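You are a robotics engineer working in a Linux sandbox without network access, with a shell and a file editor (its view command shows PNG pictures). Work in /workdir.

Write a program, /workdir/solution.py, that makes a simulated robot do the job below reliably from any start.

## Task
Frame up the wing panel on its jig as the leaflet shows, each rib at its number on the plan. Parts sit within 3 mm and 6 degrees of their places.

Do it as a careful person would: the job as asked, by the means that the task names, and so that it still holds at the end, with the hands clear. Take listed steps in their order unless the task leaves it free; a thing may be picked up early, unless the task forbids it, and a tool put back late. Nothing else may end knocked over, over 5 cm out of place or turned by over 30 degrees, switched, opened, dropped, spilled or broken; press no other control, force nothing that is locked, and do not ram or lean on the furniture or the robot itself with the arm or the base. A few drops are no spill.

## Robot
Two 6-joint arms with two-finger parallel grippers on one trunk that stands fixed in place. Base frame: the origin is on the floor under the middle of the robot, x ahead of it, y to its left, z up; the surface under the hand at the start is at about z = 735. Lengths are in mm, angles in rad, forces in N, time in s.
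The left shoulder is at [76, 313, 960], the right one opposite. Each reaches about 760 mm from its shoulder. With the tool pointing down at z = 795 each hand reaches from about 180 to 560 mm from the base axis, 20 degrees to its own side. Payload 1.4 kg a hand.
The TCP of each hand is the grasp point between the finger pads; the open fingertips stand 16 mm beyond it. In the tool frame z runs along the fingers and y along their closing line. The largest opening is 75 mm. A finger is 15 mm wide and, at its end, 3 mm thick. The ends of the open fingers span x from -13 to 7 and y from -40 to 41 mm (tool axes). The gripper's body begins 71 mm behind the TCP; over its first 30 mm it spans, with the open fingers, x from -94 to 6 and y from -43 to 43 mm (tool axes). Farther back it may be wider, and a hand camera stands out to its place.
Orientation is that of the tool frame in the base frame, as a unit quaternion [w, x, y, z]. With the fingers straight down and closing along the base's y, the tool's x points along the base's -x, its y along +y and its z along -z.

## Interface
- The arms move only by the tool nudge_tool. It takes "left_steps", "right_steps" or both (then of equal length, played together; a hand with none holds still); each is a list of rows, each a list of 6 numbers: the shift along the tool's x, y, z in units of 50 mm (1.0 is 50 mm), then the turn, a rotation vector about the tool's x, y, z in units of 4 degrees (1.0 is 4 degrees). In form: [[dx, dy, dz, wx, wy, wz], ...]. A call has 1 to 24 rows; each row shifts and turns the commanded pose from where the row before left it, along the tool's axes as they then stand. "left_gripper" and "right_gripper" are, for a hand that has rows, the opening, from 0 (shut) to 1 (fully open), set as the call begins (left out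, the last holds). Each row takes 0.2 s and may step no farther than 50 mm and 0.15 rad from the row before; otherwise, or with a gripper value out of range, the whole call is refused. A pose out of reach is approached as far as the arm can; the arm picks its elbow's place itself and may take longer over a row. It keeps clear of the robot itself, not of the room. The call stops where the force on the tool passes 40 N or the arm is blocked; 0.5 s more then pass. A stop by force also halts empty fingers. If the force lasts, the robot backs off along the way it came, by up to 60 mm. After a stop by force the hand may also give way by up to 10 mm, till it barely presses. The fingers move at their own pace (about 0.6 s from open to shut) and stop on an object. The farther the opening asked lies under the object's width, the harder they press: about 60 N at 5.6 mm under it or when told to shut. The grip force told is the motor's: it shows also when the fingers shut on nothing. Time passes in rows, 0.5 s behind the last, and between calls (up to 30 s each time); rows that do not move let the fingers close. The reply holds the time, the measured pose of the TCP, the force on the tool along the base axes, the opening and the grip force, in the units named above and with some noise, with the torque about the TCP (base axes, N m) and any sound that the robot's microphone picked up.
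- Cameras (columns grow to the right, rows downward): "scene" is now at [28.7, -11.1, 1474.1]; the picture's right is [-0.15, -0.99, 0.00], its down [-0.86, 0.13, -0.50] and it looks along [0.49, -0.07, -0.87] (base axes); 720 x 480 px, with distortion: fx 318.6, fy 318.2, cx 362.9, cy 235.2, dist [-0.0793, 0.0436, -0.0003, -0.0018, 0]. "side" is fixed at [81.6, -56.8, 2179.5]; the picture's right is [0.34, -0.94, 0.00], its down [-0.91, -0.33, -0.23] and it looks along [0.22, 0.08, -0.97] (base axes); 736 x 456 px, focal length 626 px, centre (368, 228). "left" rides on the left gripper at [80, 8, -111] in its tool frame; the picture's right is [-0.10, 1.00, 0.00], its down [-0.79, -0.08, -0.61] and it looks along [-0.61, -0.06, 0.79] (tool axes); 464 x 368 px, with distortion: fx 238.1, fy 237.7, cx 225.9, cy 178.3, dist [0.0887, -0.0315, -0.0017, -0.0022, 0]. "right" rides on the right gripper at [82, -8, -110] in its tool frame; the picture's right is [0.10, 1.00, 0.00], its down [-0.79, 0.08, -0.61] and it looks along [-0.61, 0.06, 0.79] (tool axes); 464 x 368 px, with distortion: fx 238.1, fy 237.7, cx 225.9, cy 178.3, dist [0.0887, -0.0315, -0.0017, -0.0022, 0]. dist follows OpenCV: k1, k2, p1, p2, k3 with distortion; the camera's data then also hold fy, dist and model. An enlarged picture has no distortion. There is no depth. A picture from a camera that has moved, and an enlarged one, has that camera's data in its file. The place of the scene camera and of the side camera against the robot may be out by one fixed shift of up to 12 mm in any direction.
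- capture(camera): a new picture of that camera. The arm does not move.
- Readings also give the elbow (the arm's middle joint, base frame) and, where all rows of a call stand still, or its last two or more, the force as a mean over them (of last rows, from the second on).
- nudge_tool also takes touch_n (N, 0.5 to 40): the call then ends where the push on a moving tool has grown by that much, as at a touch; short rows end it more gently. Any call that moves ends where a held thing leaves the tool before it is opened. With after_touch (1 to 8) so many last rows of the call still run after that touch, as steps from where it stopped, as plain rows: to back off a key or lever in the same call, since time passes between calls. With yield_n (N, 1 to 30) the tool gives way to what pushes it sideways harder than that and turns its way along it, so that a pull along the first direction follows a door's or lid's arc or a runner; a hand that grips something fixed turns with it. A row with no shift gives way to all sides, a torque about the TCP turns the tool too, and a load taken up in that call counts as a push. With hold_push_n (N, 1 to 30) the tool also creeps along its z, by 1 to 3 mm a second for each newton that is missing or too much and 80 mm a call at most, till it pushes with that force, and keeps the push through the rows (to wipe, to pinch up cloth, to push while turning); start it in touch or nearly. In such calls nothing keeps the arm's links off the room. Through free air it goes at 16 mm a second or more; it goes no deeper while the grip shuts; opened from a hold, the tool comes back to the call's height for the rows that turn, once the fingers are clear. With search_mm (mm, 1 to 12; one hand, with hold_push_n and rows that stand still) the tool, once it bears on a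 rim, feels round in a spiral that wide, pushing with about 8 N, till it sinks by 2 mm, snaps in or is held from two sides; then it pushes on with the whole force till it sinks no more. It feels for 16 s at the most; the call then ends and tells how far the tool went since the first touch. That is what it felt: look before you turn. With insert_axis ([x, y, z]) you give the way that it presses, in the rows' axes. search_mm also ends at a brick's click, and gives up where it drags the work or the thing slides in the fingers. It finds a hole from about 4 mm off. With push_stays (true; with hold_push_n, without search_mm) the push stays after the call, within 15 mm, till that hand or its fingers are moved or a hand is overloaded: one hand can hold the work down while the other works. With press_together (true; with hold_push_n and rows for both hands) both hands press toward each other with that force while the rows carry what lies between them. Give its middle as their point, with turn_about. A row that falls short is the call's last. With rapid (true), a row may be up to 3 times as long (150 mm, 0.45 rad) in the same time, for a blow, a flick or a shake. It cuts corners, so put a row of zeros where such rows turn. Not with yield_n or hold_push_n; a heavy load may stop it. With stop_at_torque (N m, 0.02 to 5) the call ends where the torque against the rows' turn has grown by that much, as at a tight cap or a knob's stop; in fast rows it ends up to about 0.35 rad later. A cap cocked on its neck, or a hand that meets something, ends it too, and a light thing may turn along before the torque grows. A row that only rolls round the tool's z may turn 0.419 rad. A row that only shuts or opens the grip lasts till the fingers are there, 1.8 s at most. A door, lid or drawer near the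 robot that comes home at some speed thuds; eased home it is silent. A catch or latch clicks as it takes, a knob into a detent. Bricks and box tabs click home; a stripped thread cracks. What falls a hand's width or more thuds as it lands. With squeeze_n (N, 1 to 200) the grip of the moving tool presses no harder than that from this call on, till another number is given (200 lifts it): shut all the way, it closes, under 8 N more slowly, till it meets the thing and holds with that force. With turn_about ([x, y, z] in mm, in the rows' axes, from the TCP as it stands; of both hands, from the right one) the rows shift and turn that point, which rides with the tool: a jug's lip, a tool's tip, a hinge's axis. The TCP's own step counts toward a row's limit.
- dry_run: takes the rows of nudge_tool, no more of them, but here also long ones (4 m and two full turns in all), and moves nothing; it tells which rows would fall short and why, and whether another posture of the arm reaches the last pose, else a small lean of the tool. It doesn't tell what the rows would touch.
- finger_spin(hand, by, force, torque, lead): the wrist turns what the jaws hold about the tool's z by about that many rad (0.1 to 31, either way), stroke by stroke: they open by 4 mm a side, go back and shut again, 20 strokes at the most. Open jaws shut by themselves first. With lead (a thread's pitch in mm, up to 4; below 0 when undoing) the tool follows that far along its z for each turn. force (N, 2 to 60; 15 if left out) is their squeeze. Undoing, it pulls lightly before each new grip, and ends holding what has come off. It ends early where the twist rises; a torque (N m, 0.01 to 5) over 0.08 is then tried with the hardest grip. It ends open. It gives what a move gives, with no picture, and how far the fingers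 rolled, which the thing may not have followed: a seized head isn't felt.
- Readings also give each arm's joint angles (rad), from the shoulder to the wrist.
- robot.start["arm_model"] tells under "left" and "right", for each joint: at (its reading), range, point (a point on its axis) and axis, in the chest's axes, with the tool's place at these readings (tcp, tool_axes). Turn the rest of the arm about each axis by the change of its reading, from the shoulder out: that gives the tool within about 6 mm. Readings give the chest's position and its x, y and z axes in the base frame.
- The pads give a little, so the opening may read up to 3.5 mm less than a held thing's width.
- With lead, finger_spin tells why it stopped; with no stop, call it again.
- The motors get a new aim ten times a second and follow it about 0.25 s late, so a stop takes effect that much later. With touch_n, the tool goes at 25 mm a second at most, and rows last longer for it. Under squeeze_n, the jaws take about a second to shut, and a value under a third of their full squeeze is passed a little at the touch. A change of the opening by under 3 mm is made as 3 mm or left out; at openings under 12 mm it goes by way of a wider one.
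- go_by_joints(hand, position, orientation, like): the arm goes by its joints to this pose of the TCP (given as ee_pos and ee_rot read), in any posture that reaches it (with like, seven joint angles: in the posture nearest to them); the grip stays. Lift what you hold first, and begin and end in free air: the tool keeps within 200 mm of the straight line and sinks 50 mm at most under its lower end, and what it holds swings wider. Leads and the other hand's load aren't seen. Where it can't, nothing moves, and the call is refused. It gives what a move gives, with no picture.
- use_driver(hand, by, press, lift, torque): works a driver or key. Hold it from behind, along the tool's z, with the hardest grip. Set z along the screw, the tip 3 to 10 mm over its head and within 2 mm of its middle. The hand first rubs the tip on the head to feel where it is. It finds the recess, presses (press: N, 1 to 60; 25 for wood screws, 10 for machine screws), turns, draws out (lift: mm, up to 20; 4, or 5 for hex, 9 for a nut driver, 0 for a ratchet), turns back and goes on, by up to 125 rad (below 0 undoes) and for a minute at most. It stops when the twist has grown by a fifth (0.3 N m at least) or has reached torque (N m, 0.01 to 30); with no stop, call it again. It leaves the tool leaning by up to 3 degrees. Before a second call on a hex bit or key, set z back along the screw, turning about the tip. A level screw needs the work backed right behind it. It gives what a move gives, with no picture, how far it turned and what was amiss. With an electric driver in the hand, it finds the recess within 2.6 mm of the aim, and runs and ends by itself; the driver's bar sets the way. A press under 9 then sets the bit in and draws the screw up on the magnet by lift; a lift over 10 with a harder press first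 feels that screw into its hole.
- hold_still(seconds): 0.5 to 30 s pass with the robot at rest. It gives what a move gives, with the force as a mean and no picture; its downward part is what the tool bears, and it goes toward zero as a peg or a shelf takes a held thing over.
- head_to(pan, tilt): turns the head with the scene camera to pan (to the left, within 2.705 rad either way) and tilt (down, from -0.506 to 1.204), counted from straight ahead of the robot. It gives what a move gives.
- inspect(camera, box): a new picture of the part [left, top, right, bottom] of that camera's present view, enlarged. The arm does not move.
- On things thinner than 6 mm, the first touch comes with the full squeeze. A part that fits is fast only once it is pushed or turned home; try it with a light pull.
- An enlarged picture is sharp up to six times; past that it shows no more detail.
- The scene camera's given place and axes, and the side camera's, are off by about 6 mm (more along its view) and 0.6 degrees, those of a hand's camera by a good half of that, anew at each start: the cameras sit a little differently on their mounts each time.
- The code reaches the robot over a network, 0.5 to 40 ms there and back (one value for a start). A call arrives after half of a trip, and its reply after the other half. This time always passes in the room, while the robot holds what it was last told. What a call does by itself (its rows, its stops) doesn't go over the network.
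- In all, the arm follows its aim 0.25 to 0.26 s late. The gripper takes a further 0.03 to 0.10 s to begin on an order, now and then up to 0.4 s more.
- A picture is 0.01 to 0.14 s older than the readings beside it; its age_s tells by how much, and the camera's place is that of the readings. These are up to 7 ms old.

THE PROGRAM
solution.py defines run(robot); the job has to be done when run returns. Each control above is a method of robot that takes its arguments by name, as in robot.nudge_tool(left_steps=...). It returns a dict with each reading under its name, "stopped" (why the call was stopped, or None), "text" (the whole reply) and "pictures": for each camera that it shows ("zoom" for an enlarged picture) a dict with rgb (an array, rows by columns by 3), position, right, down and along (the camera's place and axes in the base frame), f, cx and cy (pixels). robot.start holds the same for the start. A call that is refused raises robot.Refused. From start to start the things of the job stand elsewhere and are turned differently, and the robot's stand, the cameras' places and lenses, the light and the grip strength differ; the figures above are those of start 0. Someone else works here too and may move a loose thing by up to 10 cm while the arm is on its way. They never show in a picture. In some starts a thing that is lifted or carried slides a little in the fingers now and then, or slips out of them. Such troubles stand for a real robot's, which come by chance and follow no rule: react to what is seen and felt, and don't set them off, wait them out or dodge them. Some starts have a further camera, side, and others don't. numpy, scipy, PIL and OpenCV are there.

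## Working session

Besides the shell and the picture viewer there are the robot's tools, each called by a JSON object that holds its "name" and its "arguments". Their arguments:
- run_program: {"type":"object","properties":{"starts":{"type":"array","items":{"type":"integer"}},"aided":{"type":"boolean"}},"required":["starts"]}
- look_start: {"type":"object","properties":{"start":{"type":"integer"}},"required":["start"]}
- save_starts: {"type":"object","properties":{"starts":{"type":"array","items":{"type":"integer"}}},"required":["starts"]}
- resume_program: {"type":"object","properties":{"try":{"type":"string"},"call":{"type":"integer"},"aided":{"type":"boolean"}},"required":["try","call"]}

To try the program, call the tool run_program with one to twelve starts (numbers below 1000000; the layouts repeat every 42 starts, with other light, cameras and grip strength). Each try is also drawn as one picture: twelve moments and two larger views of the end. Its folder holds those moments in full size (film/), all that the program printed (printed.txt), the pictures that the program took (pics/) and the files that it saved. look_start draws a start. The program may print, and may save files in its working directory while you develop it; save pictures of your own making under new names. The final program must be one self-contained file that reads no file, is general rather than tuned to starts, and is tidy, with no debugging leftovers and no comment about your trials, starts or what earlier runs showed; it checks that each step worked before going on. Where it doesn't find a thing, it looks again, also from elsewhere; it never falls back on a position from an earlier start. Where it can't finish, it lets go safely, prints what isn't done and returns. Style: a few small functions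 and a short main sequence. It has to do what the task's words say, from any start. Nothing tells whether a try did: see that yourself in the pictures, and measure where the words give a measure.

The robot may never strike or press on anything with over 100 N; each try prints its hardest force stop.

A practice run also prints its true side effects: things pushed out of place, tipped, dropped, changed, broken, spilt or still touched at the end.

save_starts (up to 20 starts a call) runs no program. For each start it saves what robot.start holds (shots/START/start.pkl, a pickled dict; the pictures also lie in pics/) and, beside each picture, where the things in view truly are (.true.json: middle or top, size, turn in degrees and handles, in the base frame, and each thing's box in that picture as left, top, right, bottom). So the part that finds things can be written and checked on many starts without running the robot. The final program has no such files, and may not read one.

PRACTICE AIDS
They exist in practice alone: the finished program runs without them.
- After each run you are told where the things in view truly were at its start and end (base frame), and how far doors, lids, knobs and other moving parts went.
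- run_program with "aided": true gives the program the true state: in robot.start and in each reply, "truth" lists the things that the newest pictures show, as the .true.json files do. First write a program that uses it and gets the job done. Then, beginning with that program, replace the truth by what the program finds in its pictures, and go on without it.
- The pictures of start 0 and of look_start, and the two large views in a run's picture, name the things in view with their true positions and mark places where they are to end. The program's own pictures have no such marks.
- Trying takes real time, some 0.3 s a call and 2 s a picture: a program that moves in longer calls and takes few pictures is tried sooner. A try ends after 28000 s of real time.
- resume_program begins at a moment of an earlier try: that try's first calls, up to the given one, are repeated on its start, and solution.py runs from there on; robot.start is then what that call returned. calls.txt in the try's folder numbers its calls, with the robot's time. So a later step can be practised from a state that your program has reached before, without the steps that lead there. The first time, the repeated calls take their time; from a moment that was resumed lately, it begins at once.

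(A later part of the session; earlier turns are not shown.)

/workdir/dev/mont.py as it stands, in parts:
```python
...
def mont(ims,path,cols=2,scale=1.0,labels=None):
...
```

{"name": "run_program", "arguments": {"starts": [0], "aided": true}}

```text
start 0: the program ran to its end; ended at 73 s after 75 calls; force stops 2, the hardest at 42 N; side effects: wp jig is still touched; picture: runs/012_start0/film.png
truly, at the start (base frame, mm): wing jig middle [443.0, -20.0, 761.0], turned -90.0 degrees; leading edge strip middle [630.0, -14.0, 767.0], turned -93.0 degrees; trailing edge strip middle [584.0, -14.0, 762.0], turned -84.0 degrees; slotted spar web middle [309.0, -10.0, 756.0], turned -90.0 degrees; numbered rib middle [411.0, -365.0, 759.0], turned -180.0 degrees; numbered rib middle [411.0, 332.0, 759.0], turned 180.0 degrees; numbered rib middle [523.0, -362.0, 758.0], turned 180.0 degrees; numbered rib middle [523.0, 334.0, 758.0], turned 180.0 degrees; numbered rib middle [355.0, -360.0, 758.0], turned -180.0 degrees; numbered rib middle [355.0, 337.0, 757.0], turned -180.0 degrees; numbered rib middle [467.0, -357.0, 757.0], turned 180.0 degrees; numbered rib middle [467.0, 339.0, 756.0], turned 180.0 degrees; numbered rib middle [579.0, 340.0, 756.0], turned 180.0 degrees; top spar middle [277.0, -20.0, 762.0], turned -90.0 degrees; wing tip block middle [586.0, -334.0, 753.0], turned -4.0 degrees; carbon arm middle [199.0, 684.0, 952.0], turned 3.0 degrees
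truly, at the end (base frame, mm): wing jig middle [449.0, -19.0, 761.0], turned -90.0 degrees; leading edge strip middle [630.0, -14.0, 767.0], turned -93.0 degrees; trailing edge strip middle [584.0, -14.0, 762.0], turned -84.0 degrees; slotted spar web middle [309.0, -10.0, 756.0], turned -90.0 degrees; numbered rib middle [411.0, -365.0, 759.0], turned -180.0 degrees; numbered rib middle [411.0, 332.0, 759.0], turned -180.0 degrees; numbered rib middle [523.0, -362.0, 758.0], turned -180.0 degrees; numbered rib middle [523.0, 334.0, 758.0], turned -180.0 degrees; numbered rib middle [355.0, -360.0, 758.0], turned -180.0 degrees; numbered rib middle [355.0, 337.0, 757.0], turned -180.0 degrees; numbered rib middle [467.0, -357.0, 757.0], turned -180.0 degrees; numbered rib middle [467.0, 339.0, 756.0], turned -180.0 degrees; numbered rib middle [579.0, 340.0, 756.0], turned -180.0 degrees; top spar middle [277.0, -20.0, 762.0], turned -90.0 degrees; wing tip block middle [586.0, -334.0, 753.0], turned -4.0 degrees; green project board middle [455.0, -20.0, 747.0], turned -90.0 degrees
0 W6 [103.   0. 347. 176.]
1 W6nose [230.  40. 318. 109.]
2 W6tail [118.  44. 222. 126.]
3 W2 [116.  53. 333. 225.]
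4 W6top [138.  15. 319. 158.]
5 W6top [239.  57. 304. 109.]
6 web root [183.  38. 301. 131.]
7 spar holder [ 94.   0. 241.  98.]
8 web key [173.  39. 273. 119.]
9 pins [206.  73. 261. 117.]
10 key [ 62.  81. 124. 131.]
11 pins [185. 127. 233. 165.]
12 fence [234.  12. 351. 104.]
13 web end [171.  79. 270. 157.]
unreach [140, 210, 55] 56.5008812712405
14 TE end [190.  92. 261. 149.]
15 LE end [256.  89. 330. 148.]
16 both [187.  93. 331. 207.]
17 W5 [107.   0. 359. 172.]
18 W1 [106.  43. 330. 220.]
19 W5 notch [224.  45. 307. 110.]
20 tip [144.  28. 319. 166.]
21 tip [247.  47. 319. 104.]
22 tip [165.  35. 239.  94.]
23 tip [142.  48. 287. 162.]
unreach [140, -270, 60] 41.523915600283736
24 tip [148.   0. 372. 157.]
unreach [140, -190, 55] 54.03682790803054
STOPPED stopped in row 3 (right hand): the force on the tool passed its limit at 40 N (the readings are from after the stop); the commanded pose is now the measured one
25 TE end [179. 212. 243. 262.]
26 LE end [117. 211. 183. 264.]
STOPPED stopped in row 1 (right hand): the force on the tool passed its limit at 42 N (the readings are from after the stop); the commanded pose is now the measured one
27 web tip [321.   0. 464. 154.]
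28 web [502.  52. 464. 228.]
501.865142666274 is not a number from 0 to 464
```

```bash
cd /workdir/dev && python3 -c "
import pickle;from mont import *
o=pickle.load(open('../runs/012_start0/out.pkl','rb'))
mont([x[3]['rgb'] for x in o[:16]],'../pics/m.png',4,1,labels=[f'{i} {x[0]}' for i,x in enumerate(o)])
mont([x[3]['rgb'] for x in o[16:]],'../pics/m2.png',4,1,labels=[f'{i} {x[0]}' for i,x in enumerate(o)][16:])"
```

```text
(no output)
```

View /workdir/pics/m.png

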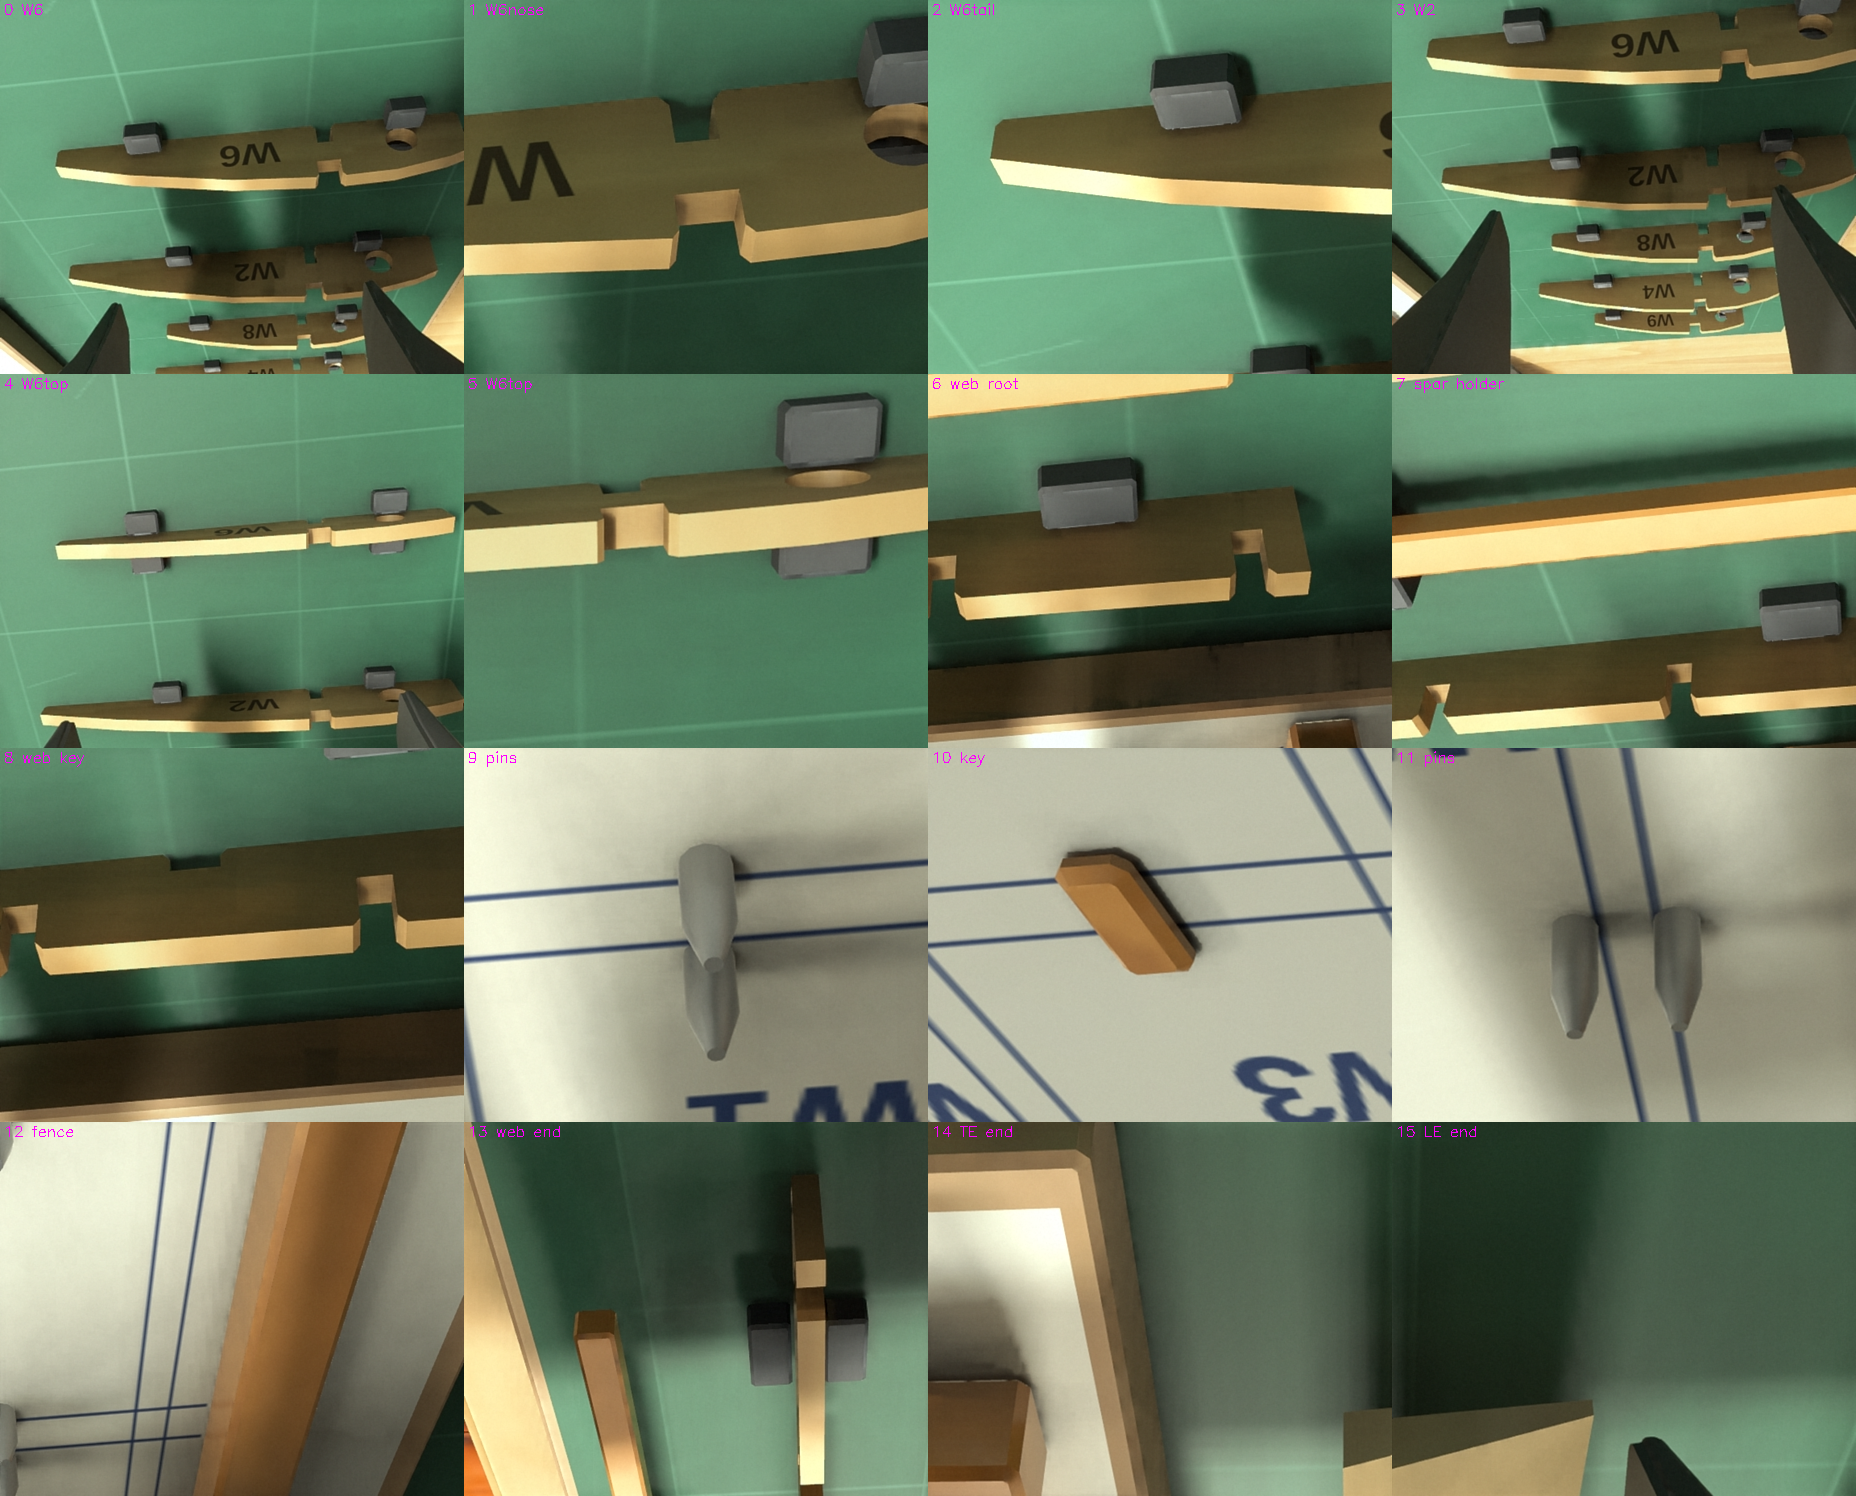

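View /workdir/pics/m2.png

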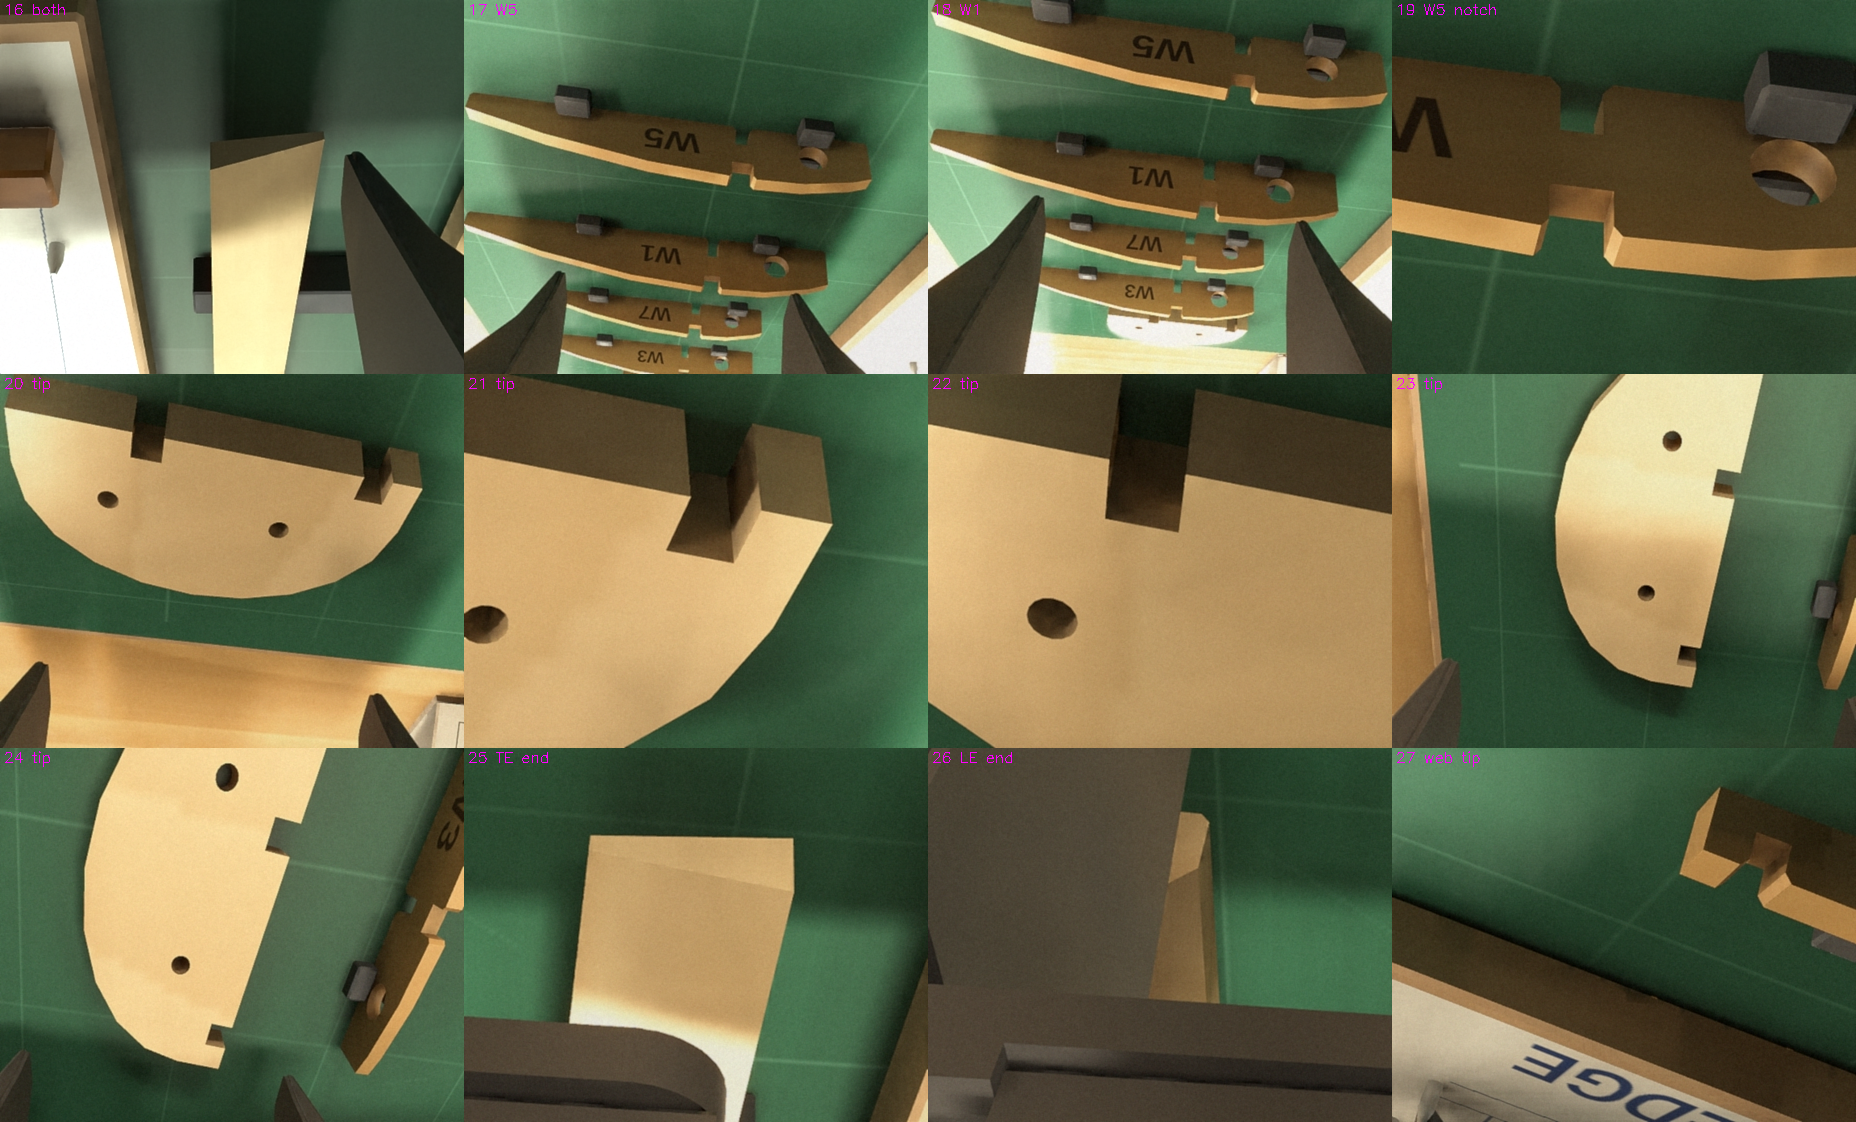

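```bash
cd /workdir; ls; ls dev runs shots | head -120; cat dev/kin.py; cat dev/lib0.py; cat dev/vis0.py
```

```text
dev
pics
runs
shots
solution.py
start0
dev:
__pycache__
a1.py
a2.py
a3.py
a4.py
e2.py
e3.py
e4.py
e5.py
e6.py
fit0.py
fit1.py
fit2.py
kin.py
lib0.py
mk.sh
mont.py
vis0.py
vv.pkl
vv2.pkl
vv3.pkl

runs:
002_start0
005_start0
006_start0
007_start0
007_start1
008_start1
009_start1
010_start0
010_start12
011_start0
011_start12
012_start0

shots:
0
1
10
100
1000
11
12
13
14
15
16
17
18
19
2
20
21
22
23
24
25
26
27
28
29
3
30
31
32
33
34
35
36
37
38
39
4
40
41
42
43
5
54321
6
7
8
9
import numpy as np
from scipy.spatial.transform import Rotation as Ro
np.set_printoptions(precision=3,suppress=True,linewidth=200)
J6=[0,1,3,4,5,6]
def Rq(q): return Ro.from_quat([q[1],q[2],q[3],q[0]]).as_matrix()
def rot(v):
    v=np.asarray(v,float); a=np.linalg.norm(v)
    if a<1e-12: return np.eye(3)
    x,y,z=v/a; K=np.array([[0,-z,y],[z,0,-x],[-y,x,0]])
    return np.eye(3)+np.sin(a)*K+(1-np.cos(a))*K@K
def rv(R): return Ro.from_matrix(R).as_rotvec()
def T(R=np.eye(3),p=(0,0,0)):
    M=np.eye(4);M[:3,:3]=R;M[:3,3]=p;return M
inv=np.linalg.inv
class Kin:
    def __init__(s,m,chest=(0,0,960)):
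        s.at=np.array(m['at'])[J6]; s.rng=np.array(m['range'])[J6]
        s.pt=np.array(m['point'])[J6]+chest; a=np.array(m['axis'])[J6]; s.ax=a/np.linalg.norm(a,axis=1)[:,None]
        u,_,v=np.linalg.svd(np.array(m['tool_axes']).T)
        s.T0=T(u@v,np.array(m['tcp'])+chest)
    def fk(s,q,jac=False):
        M=np.eye(4);P=[];A=[]
        for i in range(6):
            P.append(M[:3,:3]@s.pt[i]+M[:3,3]);A.append(M[:3,:3]@s.ax[i])
            R=rot(s.ax[i]*(q[i]-s.at[i])); M=M@T(R,s.pt[i]-R@s.pt[i])
        M=M@s.T0
        if not jac: return M
        P=np.array(P);A=np.array(A)
        return M,np.vstack([np.cross(A,M[:3,3]-P).T,A.T])
    def ik(s,G,q,n=40):
        q=np.array(q,float); W=np.array([1,1,1,200,200,200.])
        lo=s.rng[:,0].copy(); lo[2]=0.26
        for _ in range(n):
            M,J=s.fk(q,True); e=np.r_[G[:3,3]-M[:3,3],rv(G[:3,:3]@M[:3,:3].T)]*W
            if np.linalg.norm(e)<1e-3: break
            Jw=J*W[:,None]; d=np.linalg.solve(Jw.T@Jw+np.eye(6)*(1+np.linalg.norm(e)*5),Jw.T@e)
            q=np.clip(q+d*min(1,0.5/np.abs(d).max()),lo,s.rng[:,1])
        return q,np.linalg.norm(e)
from kin import *
import pickle
DOWN=np.diag([-1.,1,-1])
def pose(p,yaw=0,pitch=0,roll=0):
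    """yaw about z; pitch>0: fingers point toward tool -x side (outward)"""
    return T(rot([0,0,np.radians(yaw)])@DOWN@rot([0,-np.radians(pitch),0])@rot([np.radians(roll),0,0]),p)
class Arm:
    def __init__(s,robot,side):
        s.r=robot;s.side=side;s.K=Kin(robot.start['arm_model'][side]); s.read(robot.start); s.cmd=s.M.copy(); s.qc=s.q.copy()
    def read(s,r):
        s.last=r; s.M=T(Rq(r[s.side+'_ee_rot']),r[s.side+'_ee_pos']); s.qr=np.array(r[s.side+'_joint angles'])[J6]
        s.q,_=s.K.ik(s.M,s.qr)
    def send(s,poses,grip=None,**kw):
        for k in range(0,len(poses),24):
            rows=[]
            for G in poses[k:k+24]:
                D=inv(s.cmd)@G; rows.append(list(D[:3,3]/50)+list(np.degrees(rv(D[:3,:3]))/4)); s.cmd=G
            a={s.side+'_steps':rows}
            if grip is not None: a[s.side+'_gripper']=grip
            r=s.r.nudge_tool(**a,**kw); s.read(r)
            if r['stopped']: print('STOPPED',r['stopped'])
        s.qc,_=s.K.ik(s.cmd,s.q)
        return r
    def line(s,G,step=35,**kw):
        A=s.cmd; w=rv(A[:3,:3].T@G[:3,:3]); d=G[:3,3]-A[:3,3]
        n=int(max(1,np.ceil(np.linalg.norm(d)/step),np.ceil(np.linalg.norm(w)/0.12)))
        return s.send([T(A[:3,:3]@rot(w*t),A[:3,3]+d*t) for t in np.arange(1,n+1)/n],**kw)
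    def jmove(s,q,n=None,**kw):
        q0=s.qc; 
        if n is None:
            n=1
            while True:
                P=[s.K.fk(q0+(q-q0)*t) for t in np.arange(0,n+1)/n]
                m=max(max(np.linalg.norm(a[:3,3]-b[:3,3])/40,np.linalg.norm(rv(a[:3,:3].T@b[:3,:3]))/0.13) for a,b in zip(P,P[1:]))
                if m<=1: break
                n=int(np.ceil(n*m))
        return s.send([s.K.fk(q0+(q-q0)*t) for t in np.arange(1,n+1)/n],**kw)
    def goto(s,G,**kw):
        q,e=s.K.ik(G,s.qc,200)
        if e>1: print('UNREACH',s.side,G[:3,3],e); return None
        return s.jmove(q,**kw)
from kin import *
import cv2
class View:
    def __init__(s,p):
        s.rgb=p['rgb']; s.f=p['f']; s.c=np.array([p['cx'],p['cy']]); 
        u,_,v=np.linalg.svd(np.c_[p['right'],p['down'],p['along']]); s.T=T(u@v,p['position']); s.T0=s.T.copy()
        s.im=s.rgb.astype(np.float32)
    def proj(s,P,Tc=None):
        Tc=s.T if Tc is None else Tc
        X=(np.asarray(P,float)-Tc[:3,3])@Tc[:3,:3]
        return X[...,:2]/X[...,2:]*s.f+s.c
    def ray(s,uv):
        uv=np.asarray(uv,float); return np.concatenate([(uv-s.c)/s.f,np.ones(uv.shape[:-1]+(1,))],-1)@s.T[:3,:3].T
    def hit(s,uv,val,ax=2):
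        d=s.ray(uv); return s.T[:3,3]+d*((val-s.T[ax,3])/d[...,ax:ax+1])
    def samp(s,uv,im=None,pix=0.5):
        uv=(uv-pix).astype(np.float32); return cv2.remap(s.im if im is None else im,uv[...,0],uv[...,1],cv2.INTER_CUBIC)
    def rect(s,o,du,dv,nu,nv):
        u,v=np.meshgrid(np.arange(nu),np.arange(nv))
        return np.clip(s.samp(s.proj(np.array(o)+u[...,None]*np.array(du)+v[...,None]*np.array(dv))),0,255).astype(np.uint8)
```

```bash
cd /workdir; cat dev/fit0.py; cat dev/fit1.py; cat dev/mont.py; cat dev/mk.sh; cat dev/e6.py
```

```text
from vis0 import *; from mont import *
import pickle
from scipy.optimize import least_squares
from scipy.ndimage import gaussian_filter1d
P0=dict(y1=190.,pitch=45.,hw=2.5,sx=-34.5,sw=3.,te0=69.3,te8=30.8,tew=22.,le0=-85.2,le8=-67.,lew=9.,px=103.,py=231.)
def plan(p):
    S=[]
    y=lambda k:p['y1']-p['pitch']*k
    te=lambda k:p['te0']+(p['te8']-p['te0'])*k/8; le=lambda k:p['le0']+(p['le8']-p['le0'])*k/8
    for k in range(9):
        for s in (-1,1): S.append(([le(k)+2,y(k)+s*p['hw'],0],[te(k)-2,y(k)+s*p['hw'],0],14))
    for s in (-1,1): S.append(([p['sx']+s*p['sw'],y(0),0],[p['sx']+s*p['sw'],y(8),0],60))
    for f,o in ((te,0),(te,p['tew']),(le,0),(le,-p['lew'])): S.append(([f(0)+o,y(0),0],[f(8)+o,y(8),0],60))
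    return S
def pts(S):
    P=[];D=[]
    for a,b,n in S:
        a=np.array(a,float);b=np.array(b,float);t=(np.arange(n)+.5)/n
        P.append(a+t[:,None]*(b-a));D.append(np.tile((b-a)/np.linalg.norm(b-a),(n,1)))
    return np.vstack(P),np.vstack(D)
def ridge_map(v,s=1.2):
    g=np.log(v.im[...,:2].mean(2)+8)
    r=cv2.GaussianBlur(g,(0,0),s*3)-cv2.GaussianBlur(g,(0,0),s*.7)
    bg=cv2.morphologyEx(v.im,cv2.MORPH_CLOSE,np.ones((9,9)))
    paper=(bg.min(2)/(bg.max(2)+1)>0.62)&(bg.max(2)>60)
    top=np.log(bg[...,:2].mean(2)+8)-cv2.GaussianBlur(g,(0,0),.8)
    return np.clip(top,0,0.15)*paper
def coarse(v,P,rng=8):
    m=cv2.GaussianBlur(ridge_map(v),(0,0),2.0); m-=cv2.GaussianBlur(m,(0,0),10)
    H,W=m.shape; best=(-1e9,)
    for (step,n) in ((0.6,int(rng/0.6)),):
        g=np.radians(np.arange(-n,n+1)*step)
        X=(P-v.T[:3,3])@v.T[:3,:3]; X=X[X[:,2]>30]; uv=X[:,:2]/X[:,2:]*v.f+v.c
        X=X[(uv[:,0]>-50)&(uv[:,0]<W+50)&(uv[:,1]>-50)&(uv[:,1]<H+50)]
        w=np.stack(np.meshgrid(g,g,np.radians(np.arange(-6,7,1.5))),-1).reshape(-1,3)
        Rs=Ro.from_rotvec(w).as_matrix().astype(np.float32); Y=np.einsum('nj,kjl->knl',X.astype(np.float32),Rs); uv=(Y[...,:2]/Y[...,2:]*v.f+v.c).astype(np.float32)
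        sc=cv2.remap(m.astype(np.float32),uv[...,0],uv[...,1],cv2.INTER_LINEAR).sum(1)
        k=sc.argmax(); v.T=v.T@T(Rs[k].astype(float))
def measure(v,P,D,reach):
    X=(P-v.T[:3,3])@v.T[:3,2]; uv=v.proj(P); t=v.proj(P+D*.1)-uv; t/=np.linalg.norm(t,axis=1)[:,None]; n=t[:,::-1]*[-1,1]
    H,W=v.im.shape[:2]; ok=(X>30)&(uv[:,0]>6)&(uv[:,0]<W-6)&(uv[:,1]>6)&(uv[:,1]<H-6)
    ix=np.where(ok)[0]; s=np.arange(-reach-5,reach+5.1,.5)
    pr=np.mean([v.samp(uv[ix,None]+n[ix,None]*s[:,None]+t[ix,None]*a) for a in (-2,-1,0,1,2)],0)
    g=np.log(np.maximum(pr[...,:2].mean(2),0)+8)
    g=gaussian_filter1d(g,1.2,axis=1); r=np.minimum(g[:,:-10],g[:,10:])-g[:,5:-5]; c=(g[:,:-8]+g[:,8:])[:,1:-1]/2-g[:,5:-5]; s=s[5:-5]
    pk=(c[:,1:-1]>c[:,:-2])&(c[:,1:-1]>=c[:,2:])&(r[:,1:-1]>0.015)&(np.abs(s[1:-1])<=reach)
    sc=np.where(pk,-np.abs(s[1:-1]),-99); k=sc.argmax(1)+1; i=np.arange(len(ix))
    a,b,d=c[i,k-1],c[i,k],c[i,k+1]; off=s[k]+.25*(a-d)/(a-2*b+d-1e-9)
    mx=pr.max(1); good=(sc.max(1)>-99)&(mx.min(1)/(mx.max(1)+1)>0.6)&(mx.max(1)>60)
    ix=ix[good]; return ix,uv[ix]+n[ix]*off[good,None],n[ix]
def step(x): return T(rot(x[3:]/200),x[:3])
def fitpose(v,P,D,reaches=(7,5,3,2,2)):
    for reach in reaches:
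        ix,m,n=measure(v,P,D,reach)
        f=lambda x:np.r_[((v.proj(P[ix],v.T@step(x))-m)*n).sum(1),x*0.02]
        r=least_squares(f,np.zeros(6),loss='cauchy',f_scale=reach/6); v.T=v.T@step(r.x)
    v.m=(ix,m,n); e=f(np.zeros(6))[:-6]; return len(ix),np.median(np.abs(e))
if __name__=='__main__':
    VV=[]
    for run in ('011_start0','011_start12'):
        C,am,o=pickle.load(open(f'../runs/{run}/out.pkl','rb')); P,D=pts(plan(P0)); V=[]
        for x in o:
            v=View(x[5]); v.T[:3,3]-=C; v.T0=v.T.copy(); v.x=x; coarse(v,P,8 if x[0]!='scene' else 2); r=fitpose(v,P,D)
            d=inv(v.T0)@v.T; print(x[1],r[0],round(r[1],2),np.round(v.T[:3,3]-v.T0[:3,3],1),np.round(np.degrees(v.T0[:3,:3]@rv(d[:3,:3])),1)); v.r=r; V.append(v)
        VV.append((C,am,V))
    pickle.dump(VV,open('vv.pkl','wb'))
from fit0 import *
VV=pickle.load(open('/workdir/dev/vv.pkl','rb'))
def grav(K,q):
    M=np.eye(4);P=[];A=[]
    for i in range(6):
        P.append(M[:3,:3]@K.pt[i]+M[:3,3]);A.append(M[:3,:3]@K.ax[i])
        R=rot(K.ax[i]*(q[i]-K.at[i])); M=M@T(R,K.pt[i]-R@K.pt[i])
    M=M@K.T0; g=M[:3,:3]@[-35,0,-110]+M[:3,3]
    ms=[(1,1.4,(P[1]+P[2])/2),(2,1.0,(P[2]+P[3])/2),(3,0.5,(P[3]+P[5])/2),(5,0.9,g)]
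    return np.array([sum(m*A[j]@np.cross(c-P[j],[0,0,-9.81e-3]) for l,m,c in ms if l>=j) for j in range(6)])
def prep(C,am,V,side):
    K=Kin(am[side]); W=[v for v in V if v.x[1]==side]
    Cw=T(np.eye(3),C)
    Xs=[inv(v.x[2])@Cw@v.T0 for v in W]
    X=T(Ro.from_matrix([x[:3,:3] for x in Xs]).mean().as_matrix(),np.mean([x[:3,3] for x in Xs],0))
    for v in W: v.q=K.ik(Cw@v.T0@inv(X),v.x[3])[0]; v.tau=grav(K,v.q)
    return K,W,X,Cw
def pred(K,X,Cw,v,x):
    return inv(Cw)@K.fk(v.q+x[:6]/200+x[12:18]/200*v.tau)@X@step(x[6:12])
def err(A,B):
    D=inv(A)@B; return np.r_[(D@[0,0,170,1])[:3]-[0,0,170],rv(D[:3,:3])*100]
if __name__=='__main__':
  P,D=pts(plan(P0))
  for C,am,V in VV:
    for side in ('left','right'):
        K,W,X,Cw=prep(C,am,V,side); x=np.zeros(18)
        for it in range(3):
            r=least_squares(lambda x:np.r_[np.concatenate([err(pred(K,X,Cw,v,x),v.T)*(1 if v.r[1]<.25 else .1) for v in W]),x*np.r_[[.1]*6,[.3]*3,[.5]*3,[.3]*6]],x,loss='cauchy',f_scale=2); x=r.x
            if it<2:
                for v in W: v.T=pred(K,X,Cw,v,x); coarse(v,P,2); v.r=fitpose(v,P,D)
        print(side,'X',X[:3,3],'off',np.round(x[:6]*5,1),'mount',np.round(x[6:12],1),'flex',np.round(x[12:]*5,1))
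        for v in W:
            qt=K.ik(Cw@v.T@inv(X@step(x[6:12])),v.q)[0]
            print(v.r[0],'%.2f'%v.r[1],np.round(err(pred(K,X,Cw,v,x),v.T),1),np.round((qt-v.q)*1000).astype(int),np.round(v.tau[1:],2),np.round((v.x[6]-v.q)*1000).astype(int))
  pickle.dump(VV,open('vv2.pkl','wb'))
import numpy as np,cv2
def mont(ims,path,cols=2,scale=1.0,labels=None):
    h=max(i.shape[0] for i in ims);w=max(i.shape[1] for i in ims)
    rows=(len(ims)+cols-1)//cols; W=np.zeros((rows*h,cols*w,3),np.uint8)
    for k,i in enumerate(ims):
        i=np.ascontiguousarray(i)
        if labels is not None: i=cv2.putText(i.copy(),str(labels[k]),(3,14),0,0.5,(255,0,255),1)
        W[k//cols*h:k//cols*h+i.shape[0],k%cols*w:k%cols*w+i.shape[1]]=i
    if scale!=1: W=cv2.resize(W,None,fx=scale,fy=scale,interpolation=cv2.INTER_AREA if scale<1 else cv2.INTER_CUBIC)
    cv2.imwrite(path,W[...,::-1])
#!/bin/bash
# makes solution.py a stub that runs an experiment
printf "import sys\nsys.path.insert(0,'/workdir/dev')\nfrom $1 import run\n" > /workdir/solution.py
from lib0 import *
from vis0 import *
import fit1
def run(robot):
    C,am,V=fit1.pickle.load(open('/workdir/dev/vv2.pkl','rb'))[0]
    out=[]; AR={s:Arm(robot,s) for s in ('left','right')}
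    for side,A in AR.items():
        K,W,X,Cw=fit1.prep(C,am,V,side)
        A.x=fit1.least_squares(lambda x:np.r_[np.concatenate([fit1.err(fit1.pred(K,X,Cw,v,np.r_[x,[0]*6]),v.T) for v in W]),x*.1],np.zeros(12),loss='cauchy',f_scale=2).x; A.X=X@fit1.step(A.x[6:])
    def cam(A): return A.K.fk((A.q+A.qr)/2+A.x[:6]/200)@A.X
    def go(A,p,yaw=0,pit=0,ro=0):
        G=pose(C+p,yaw,pit,ro); q,e=A.K.ik(G,A.qc,200)
        if e>1: print('unreach',p,e)
        A.jmove(q-A.x[:6]/200); A.send([A.cmd]*2)
    def shot(A,p,w,tag):
        Tc=cam(A); X=inv(Tc)@np.r_[C+p,1]; u=X[0]/X[2]*238+226; v=X[1]/X[2]*238+178; h=w/X[2]*238/2
        box=[max(0,u-h),max(0,v-h*.79),min(464,u+h),min(368,v+h*.79)]
        print(len(out),tag,np.round(box))
        try: pic=robot.inspect(camera=A.side,box=box)['pictures']['zoom']
        except Exception as e: print(e); return
        out.append((tag,A.side,inv(T(np.eye(3),C))@Tc,pic))
    L,R=AR['left'],AR['right']
    go(R,[-200,-400,200],0)
    go(L,[-100,350,120],0,25); go(L,[-70,357,38],0,28)
    shot(L,[-88,357,-3],140,'W6'); shot(L,[-88,385,-3],50,'W6nose'); shot(L,[-88,325,-3],60,'W6tail'); shot(L,[-32,352,0],170,'W2')
    go(L,[-60,357,70],0,-5); shot(L,[-88,357,-3],140,'W6top'); shot(L,[-88,390,-3],50,'W6top')
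    go(L,[-60,170,70],0,0); go(L,[-115,165,45],0,25); shot(L,[-134,175,-3],70,'web root'); shot(L,[-166,140,0],70,'spar holder')
    go(L,[-115,80,45],0,25); shot(L,[-134,77,-3],60,'web key')
    go(L,[-20,160,45],0,25); shot(L,[-34,167,3],35,'pins'); shot(L,[-34,77,3],40,'key'); shot(L,[18,145,3],40,'pins'); shot(L,[-60,198,8],60,'fence')
    go(L,[-60,170,90],-90,0); go(L,[-140,190,50],-90,20); shot(L,[-150,185,0],70,'web end');
    go(L,[-60,200,100],-90,0); go(L,[140,210,55],-90,20,15); shot(L,[141,198,3],50,'TE end'); shot(L,[187,198,8],50,'LE end'); shot(L,[165,160,3],120,'both')
    go(L,[0,210,120],0,0); go(L,[-250,450,220],0,0)
    go(R,[-100,-330,120],0,20); go(R,[-70,-340,38],0,28); shot(R,[-88,-340,-3],150,'W5'); shot(R,[-32,-345,0],180,'W1'); shot(R,[-88,-320,-3],50,'W5 notch')
    go(R,[0,-320,100],0,20); go(R,[150,-314,45],0,28); shot(R,[143,-314,-3],120,'tip');shot(R,[122,-285,-5],45,'tip');shot(R,[122,-335,-5],45,'tip')
    go(R,[130,-314,80],90,0); shot(R,[143,-314,-3],130,'tip')
    go(R,[140,-270,60],90,0,-10); shot(R,[143,-314,-3],130,'tip')
    go(R,[140,-190,55],90,20,-15); shot(R,[141,-186,3],50,'TE end'); shot(R,[187,-186,8],50,'LE end')
    go(R,[-60,-170,100],0,0); go(R,[-115,-160,45],0,25); shot(R,[-134,-160,-3],70,'web tip'); shot(R,[-134,-100,-3],70,'web')
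    pickle.dump(out,open('out.pkl','wb'))
```

View /workdir/start0/pics/000_scene.png

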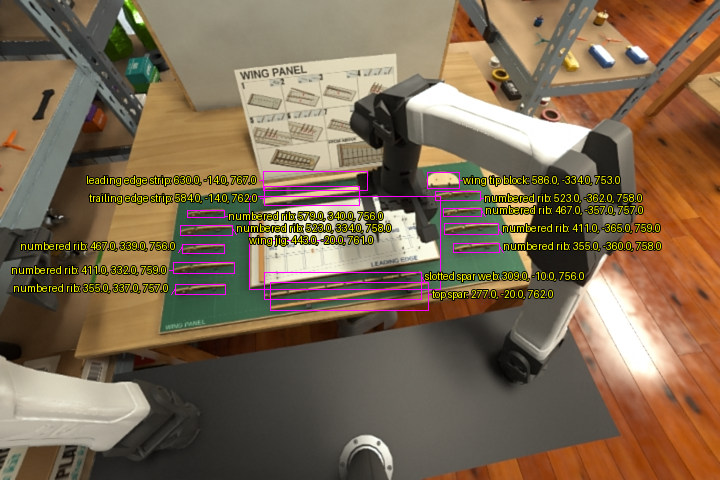

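```bash
cd /workdir; cat > dev/s1.py <<'E'
from mont import *
import pickle
o=pickle.load(open('../runs/012_start0/out.pkl','rb'))
for k in range(0,len(o),12):
    mont([x[3]['rgb'] for x in o[k:k+12]],f'../pics/m{k//12}.png',4,1.0,[f'{i+k} {x[0]}' for i,x in enumerate(o[k:k+12])])
E
cd dev; python s1.py; cat ../shots/0/pics/000_scene.true.json | head -c 5000
```

```text
{"time_s": 0.0, "things": [{"name": "wing jig", "centre": [443.0, -20.0, 761.0], "size": [470.0, 214.0, 28.0], "yaw": -90.0, "tilt": 0, "foot_top_z": [747.0, 775.0], "box": [249, 196, 440, 289]}, {"name": "leading edge strip", "centre": [630.0, -14.0, 767.0], "size": [384.0, 28.0, 17.0], "yaw": -93.0, "tilt": 0, "foot_top_z": [759.0, 776.0], "box": [263, 171, 367, 190]}, {"name": "trailing edge strip", "centre": [584.0, -14.0, 762.0], "size": [384.0, 63.0, 7.0], "yaw": -84.0, "tilt": 0, "foot_top_z": [759.0, 766.0], "box": [264, 186, 359, 205]}, {"name": "slotted spar web", "centre": [309.0, -10.0, 756.0], "size": [376.0, 4.0, 19.0], "yaw": -90.0, "tilt": 0, "foot_top_z": [747.0, 766.0], "box": [264, 272, 421, 299]}, {"name": "numbered rib", "centre": [411.0, -365.0, 759.0], "size": [4.0, 152.0, 25.0], "yaw": -180.0, "tilt": 0, "foot_top_z": [747.0, 772.0], "box": [444, 223, 498, 234]}, {"name": "numbered rib", "centre": [411.0, 332.0, 759.0], "size": [4.0, 145.0, 24.0], "yaw": 180.0, "tilt": 0, "foot_top_z": [747.0, 771.0], "box": [173, 262, 234, 273]}, {"name": "numbered rib", "centre": [523.0, -362.0, 758.0], "size": [4.0, 138.0, 23.0], "yaw": 180.0, "tilt": 0, "foot_top_z": [747.0, 770.0], "box": [435, 191, 480, 200]}, {"name": "numbered rib", "centre": [523.0, 334.0, 758.0], "size": [4.0, 131.0, 22.0], "yaw": 180.0, "tilt": 0, "foot_top_z": [747.0, 769.0], "box": [180, 225, 232, 235]}, {"name": "numbered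 rib", "centre": [355.0, -360.0, 758.0], "size": [4.0, 124.0, 21.0], "yaw": -180.0, "tilt": 0, "foot_top_z": [747.0, 768.0], "box": [453, 243, 499, 252]}, {"name": "numbered rib", "centre": [355.0, 337.0, 757.0], "size": [4.0, 117.0, 20.0], "yaw": -180.0, "tilt": 0, "foot_top_z": [747.0, 767.0], "box": [175, 284, 225, 294]}, {"name": "numbered rib", "centre": [467.0, -357.0, 757.0], "size": [4.0, 110.0, 19.0], "yaw": 180.0, "tilt": 0, "foot_top_z": [747.0, 766.0], "box": [443, 208, 481, 216]}, {"name": "numbered rib", "centre": [467.0, 339.0, 756.0], "size": [4.0, 103.0, 18.0], "yaw": 180.0, "tilt": 0, "foot_top_z": [747.0, 765.0], "box": [182, 244, 224, 253]}, {"name": "numbered rib", "centre": [579.0, 340.0, 756.0], "size": [4.0, 96.0, 17.0], "yaw": 180.0, "tilt": 0, "foot_top_z": [747.0, 764.0], "box": [187, 210, 224, 217]}, {"name": "top spar", "centre": [277.0, -20.0, 762.0], "size": [372.0, 6.0, 6.0], "yaw": -90.0, "tilt": 0, "foot_top_z": [759.0, 765.0], "box": [270, 282, 428, 310]}, {"name": "wing tip block", "centre": [586.0, -334.0, 753.0], "size": [47.0, 92.0, 12.0], "yaw": -4.0, "tilt": 0, "foot_top_z": [747.0, 759.0], "box": [427, 172, 459, 188]}, {"name": "carbon arm", "centre": [199.0, 684.0, 952.0], "size": [115.0, 26.0, 5.0], "yaw": 3.0, "tilt": 0, "foot_top_z": [950.0, 955.0]}]}
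```

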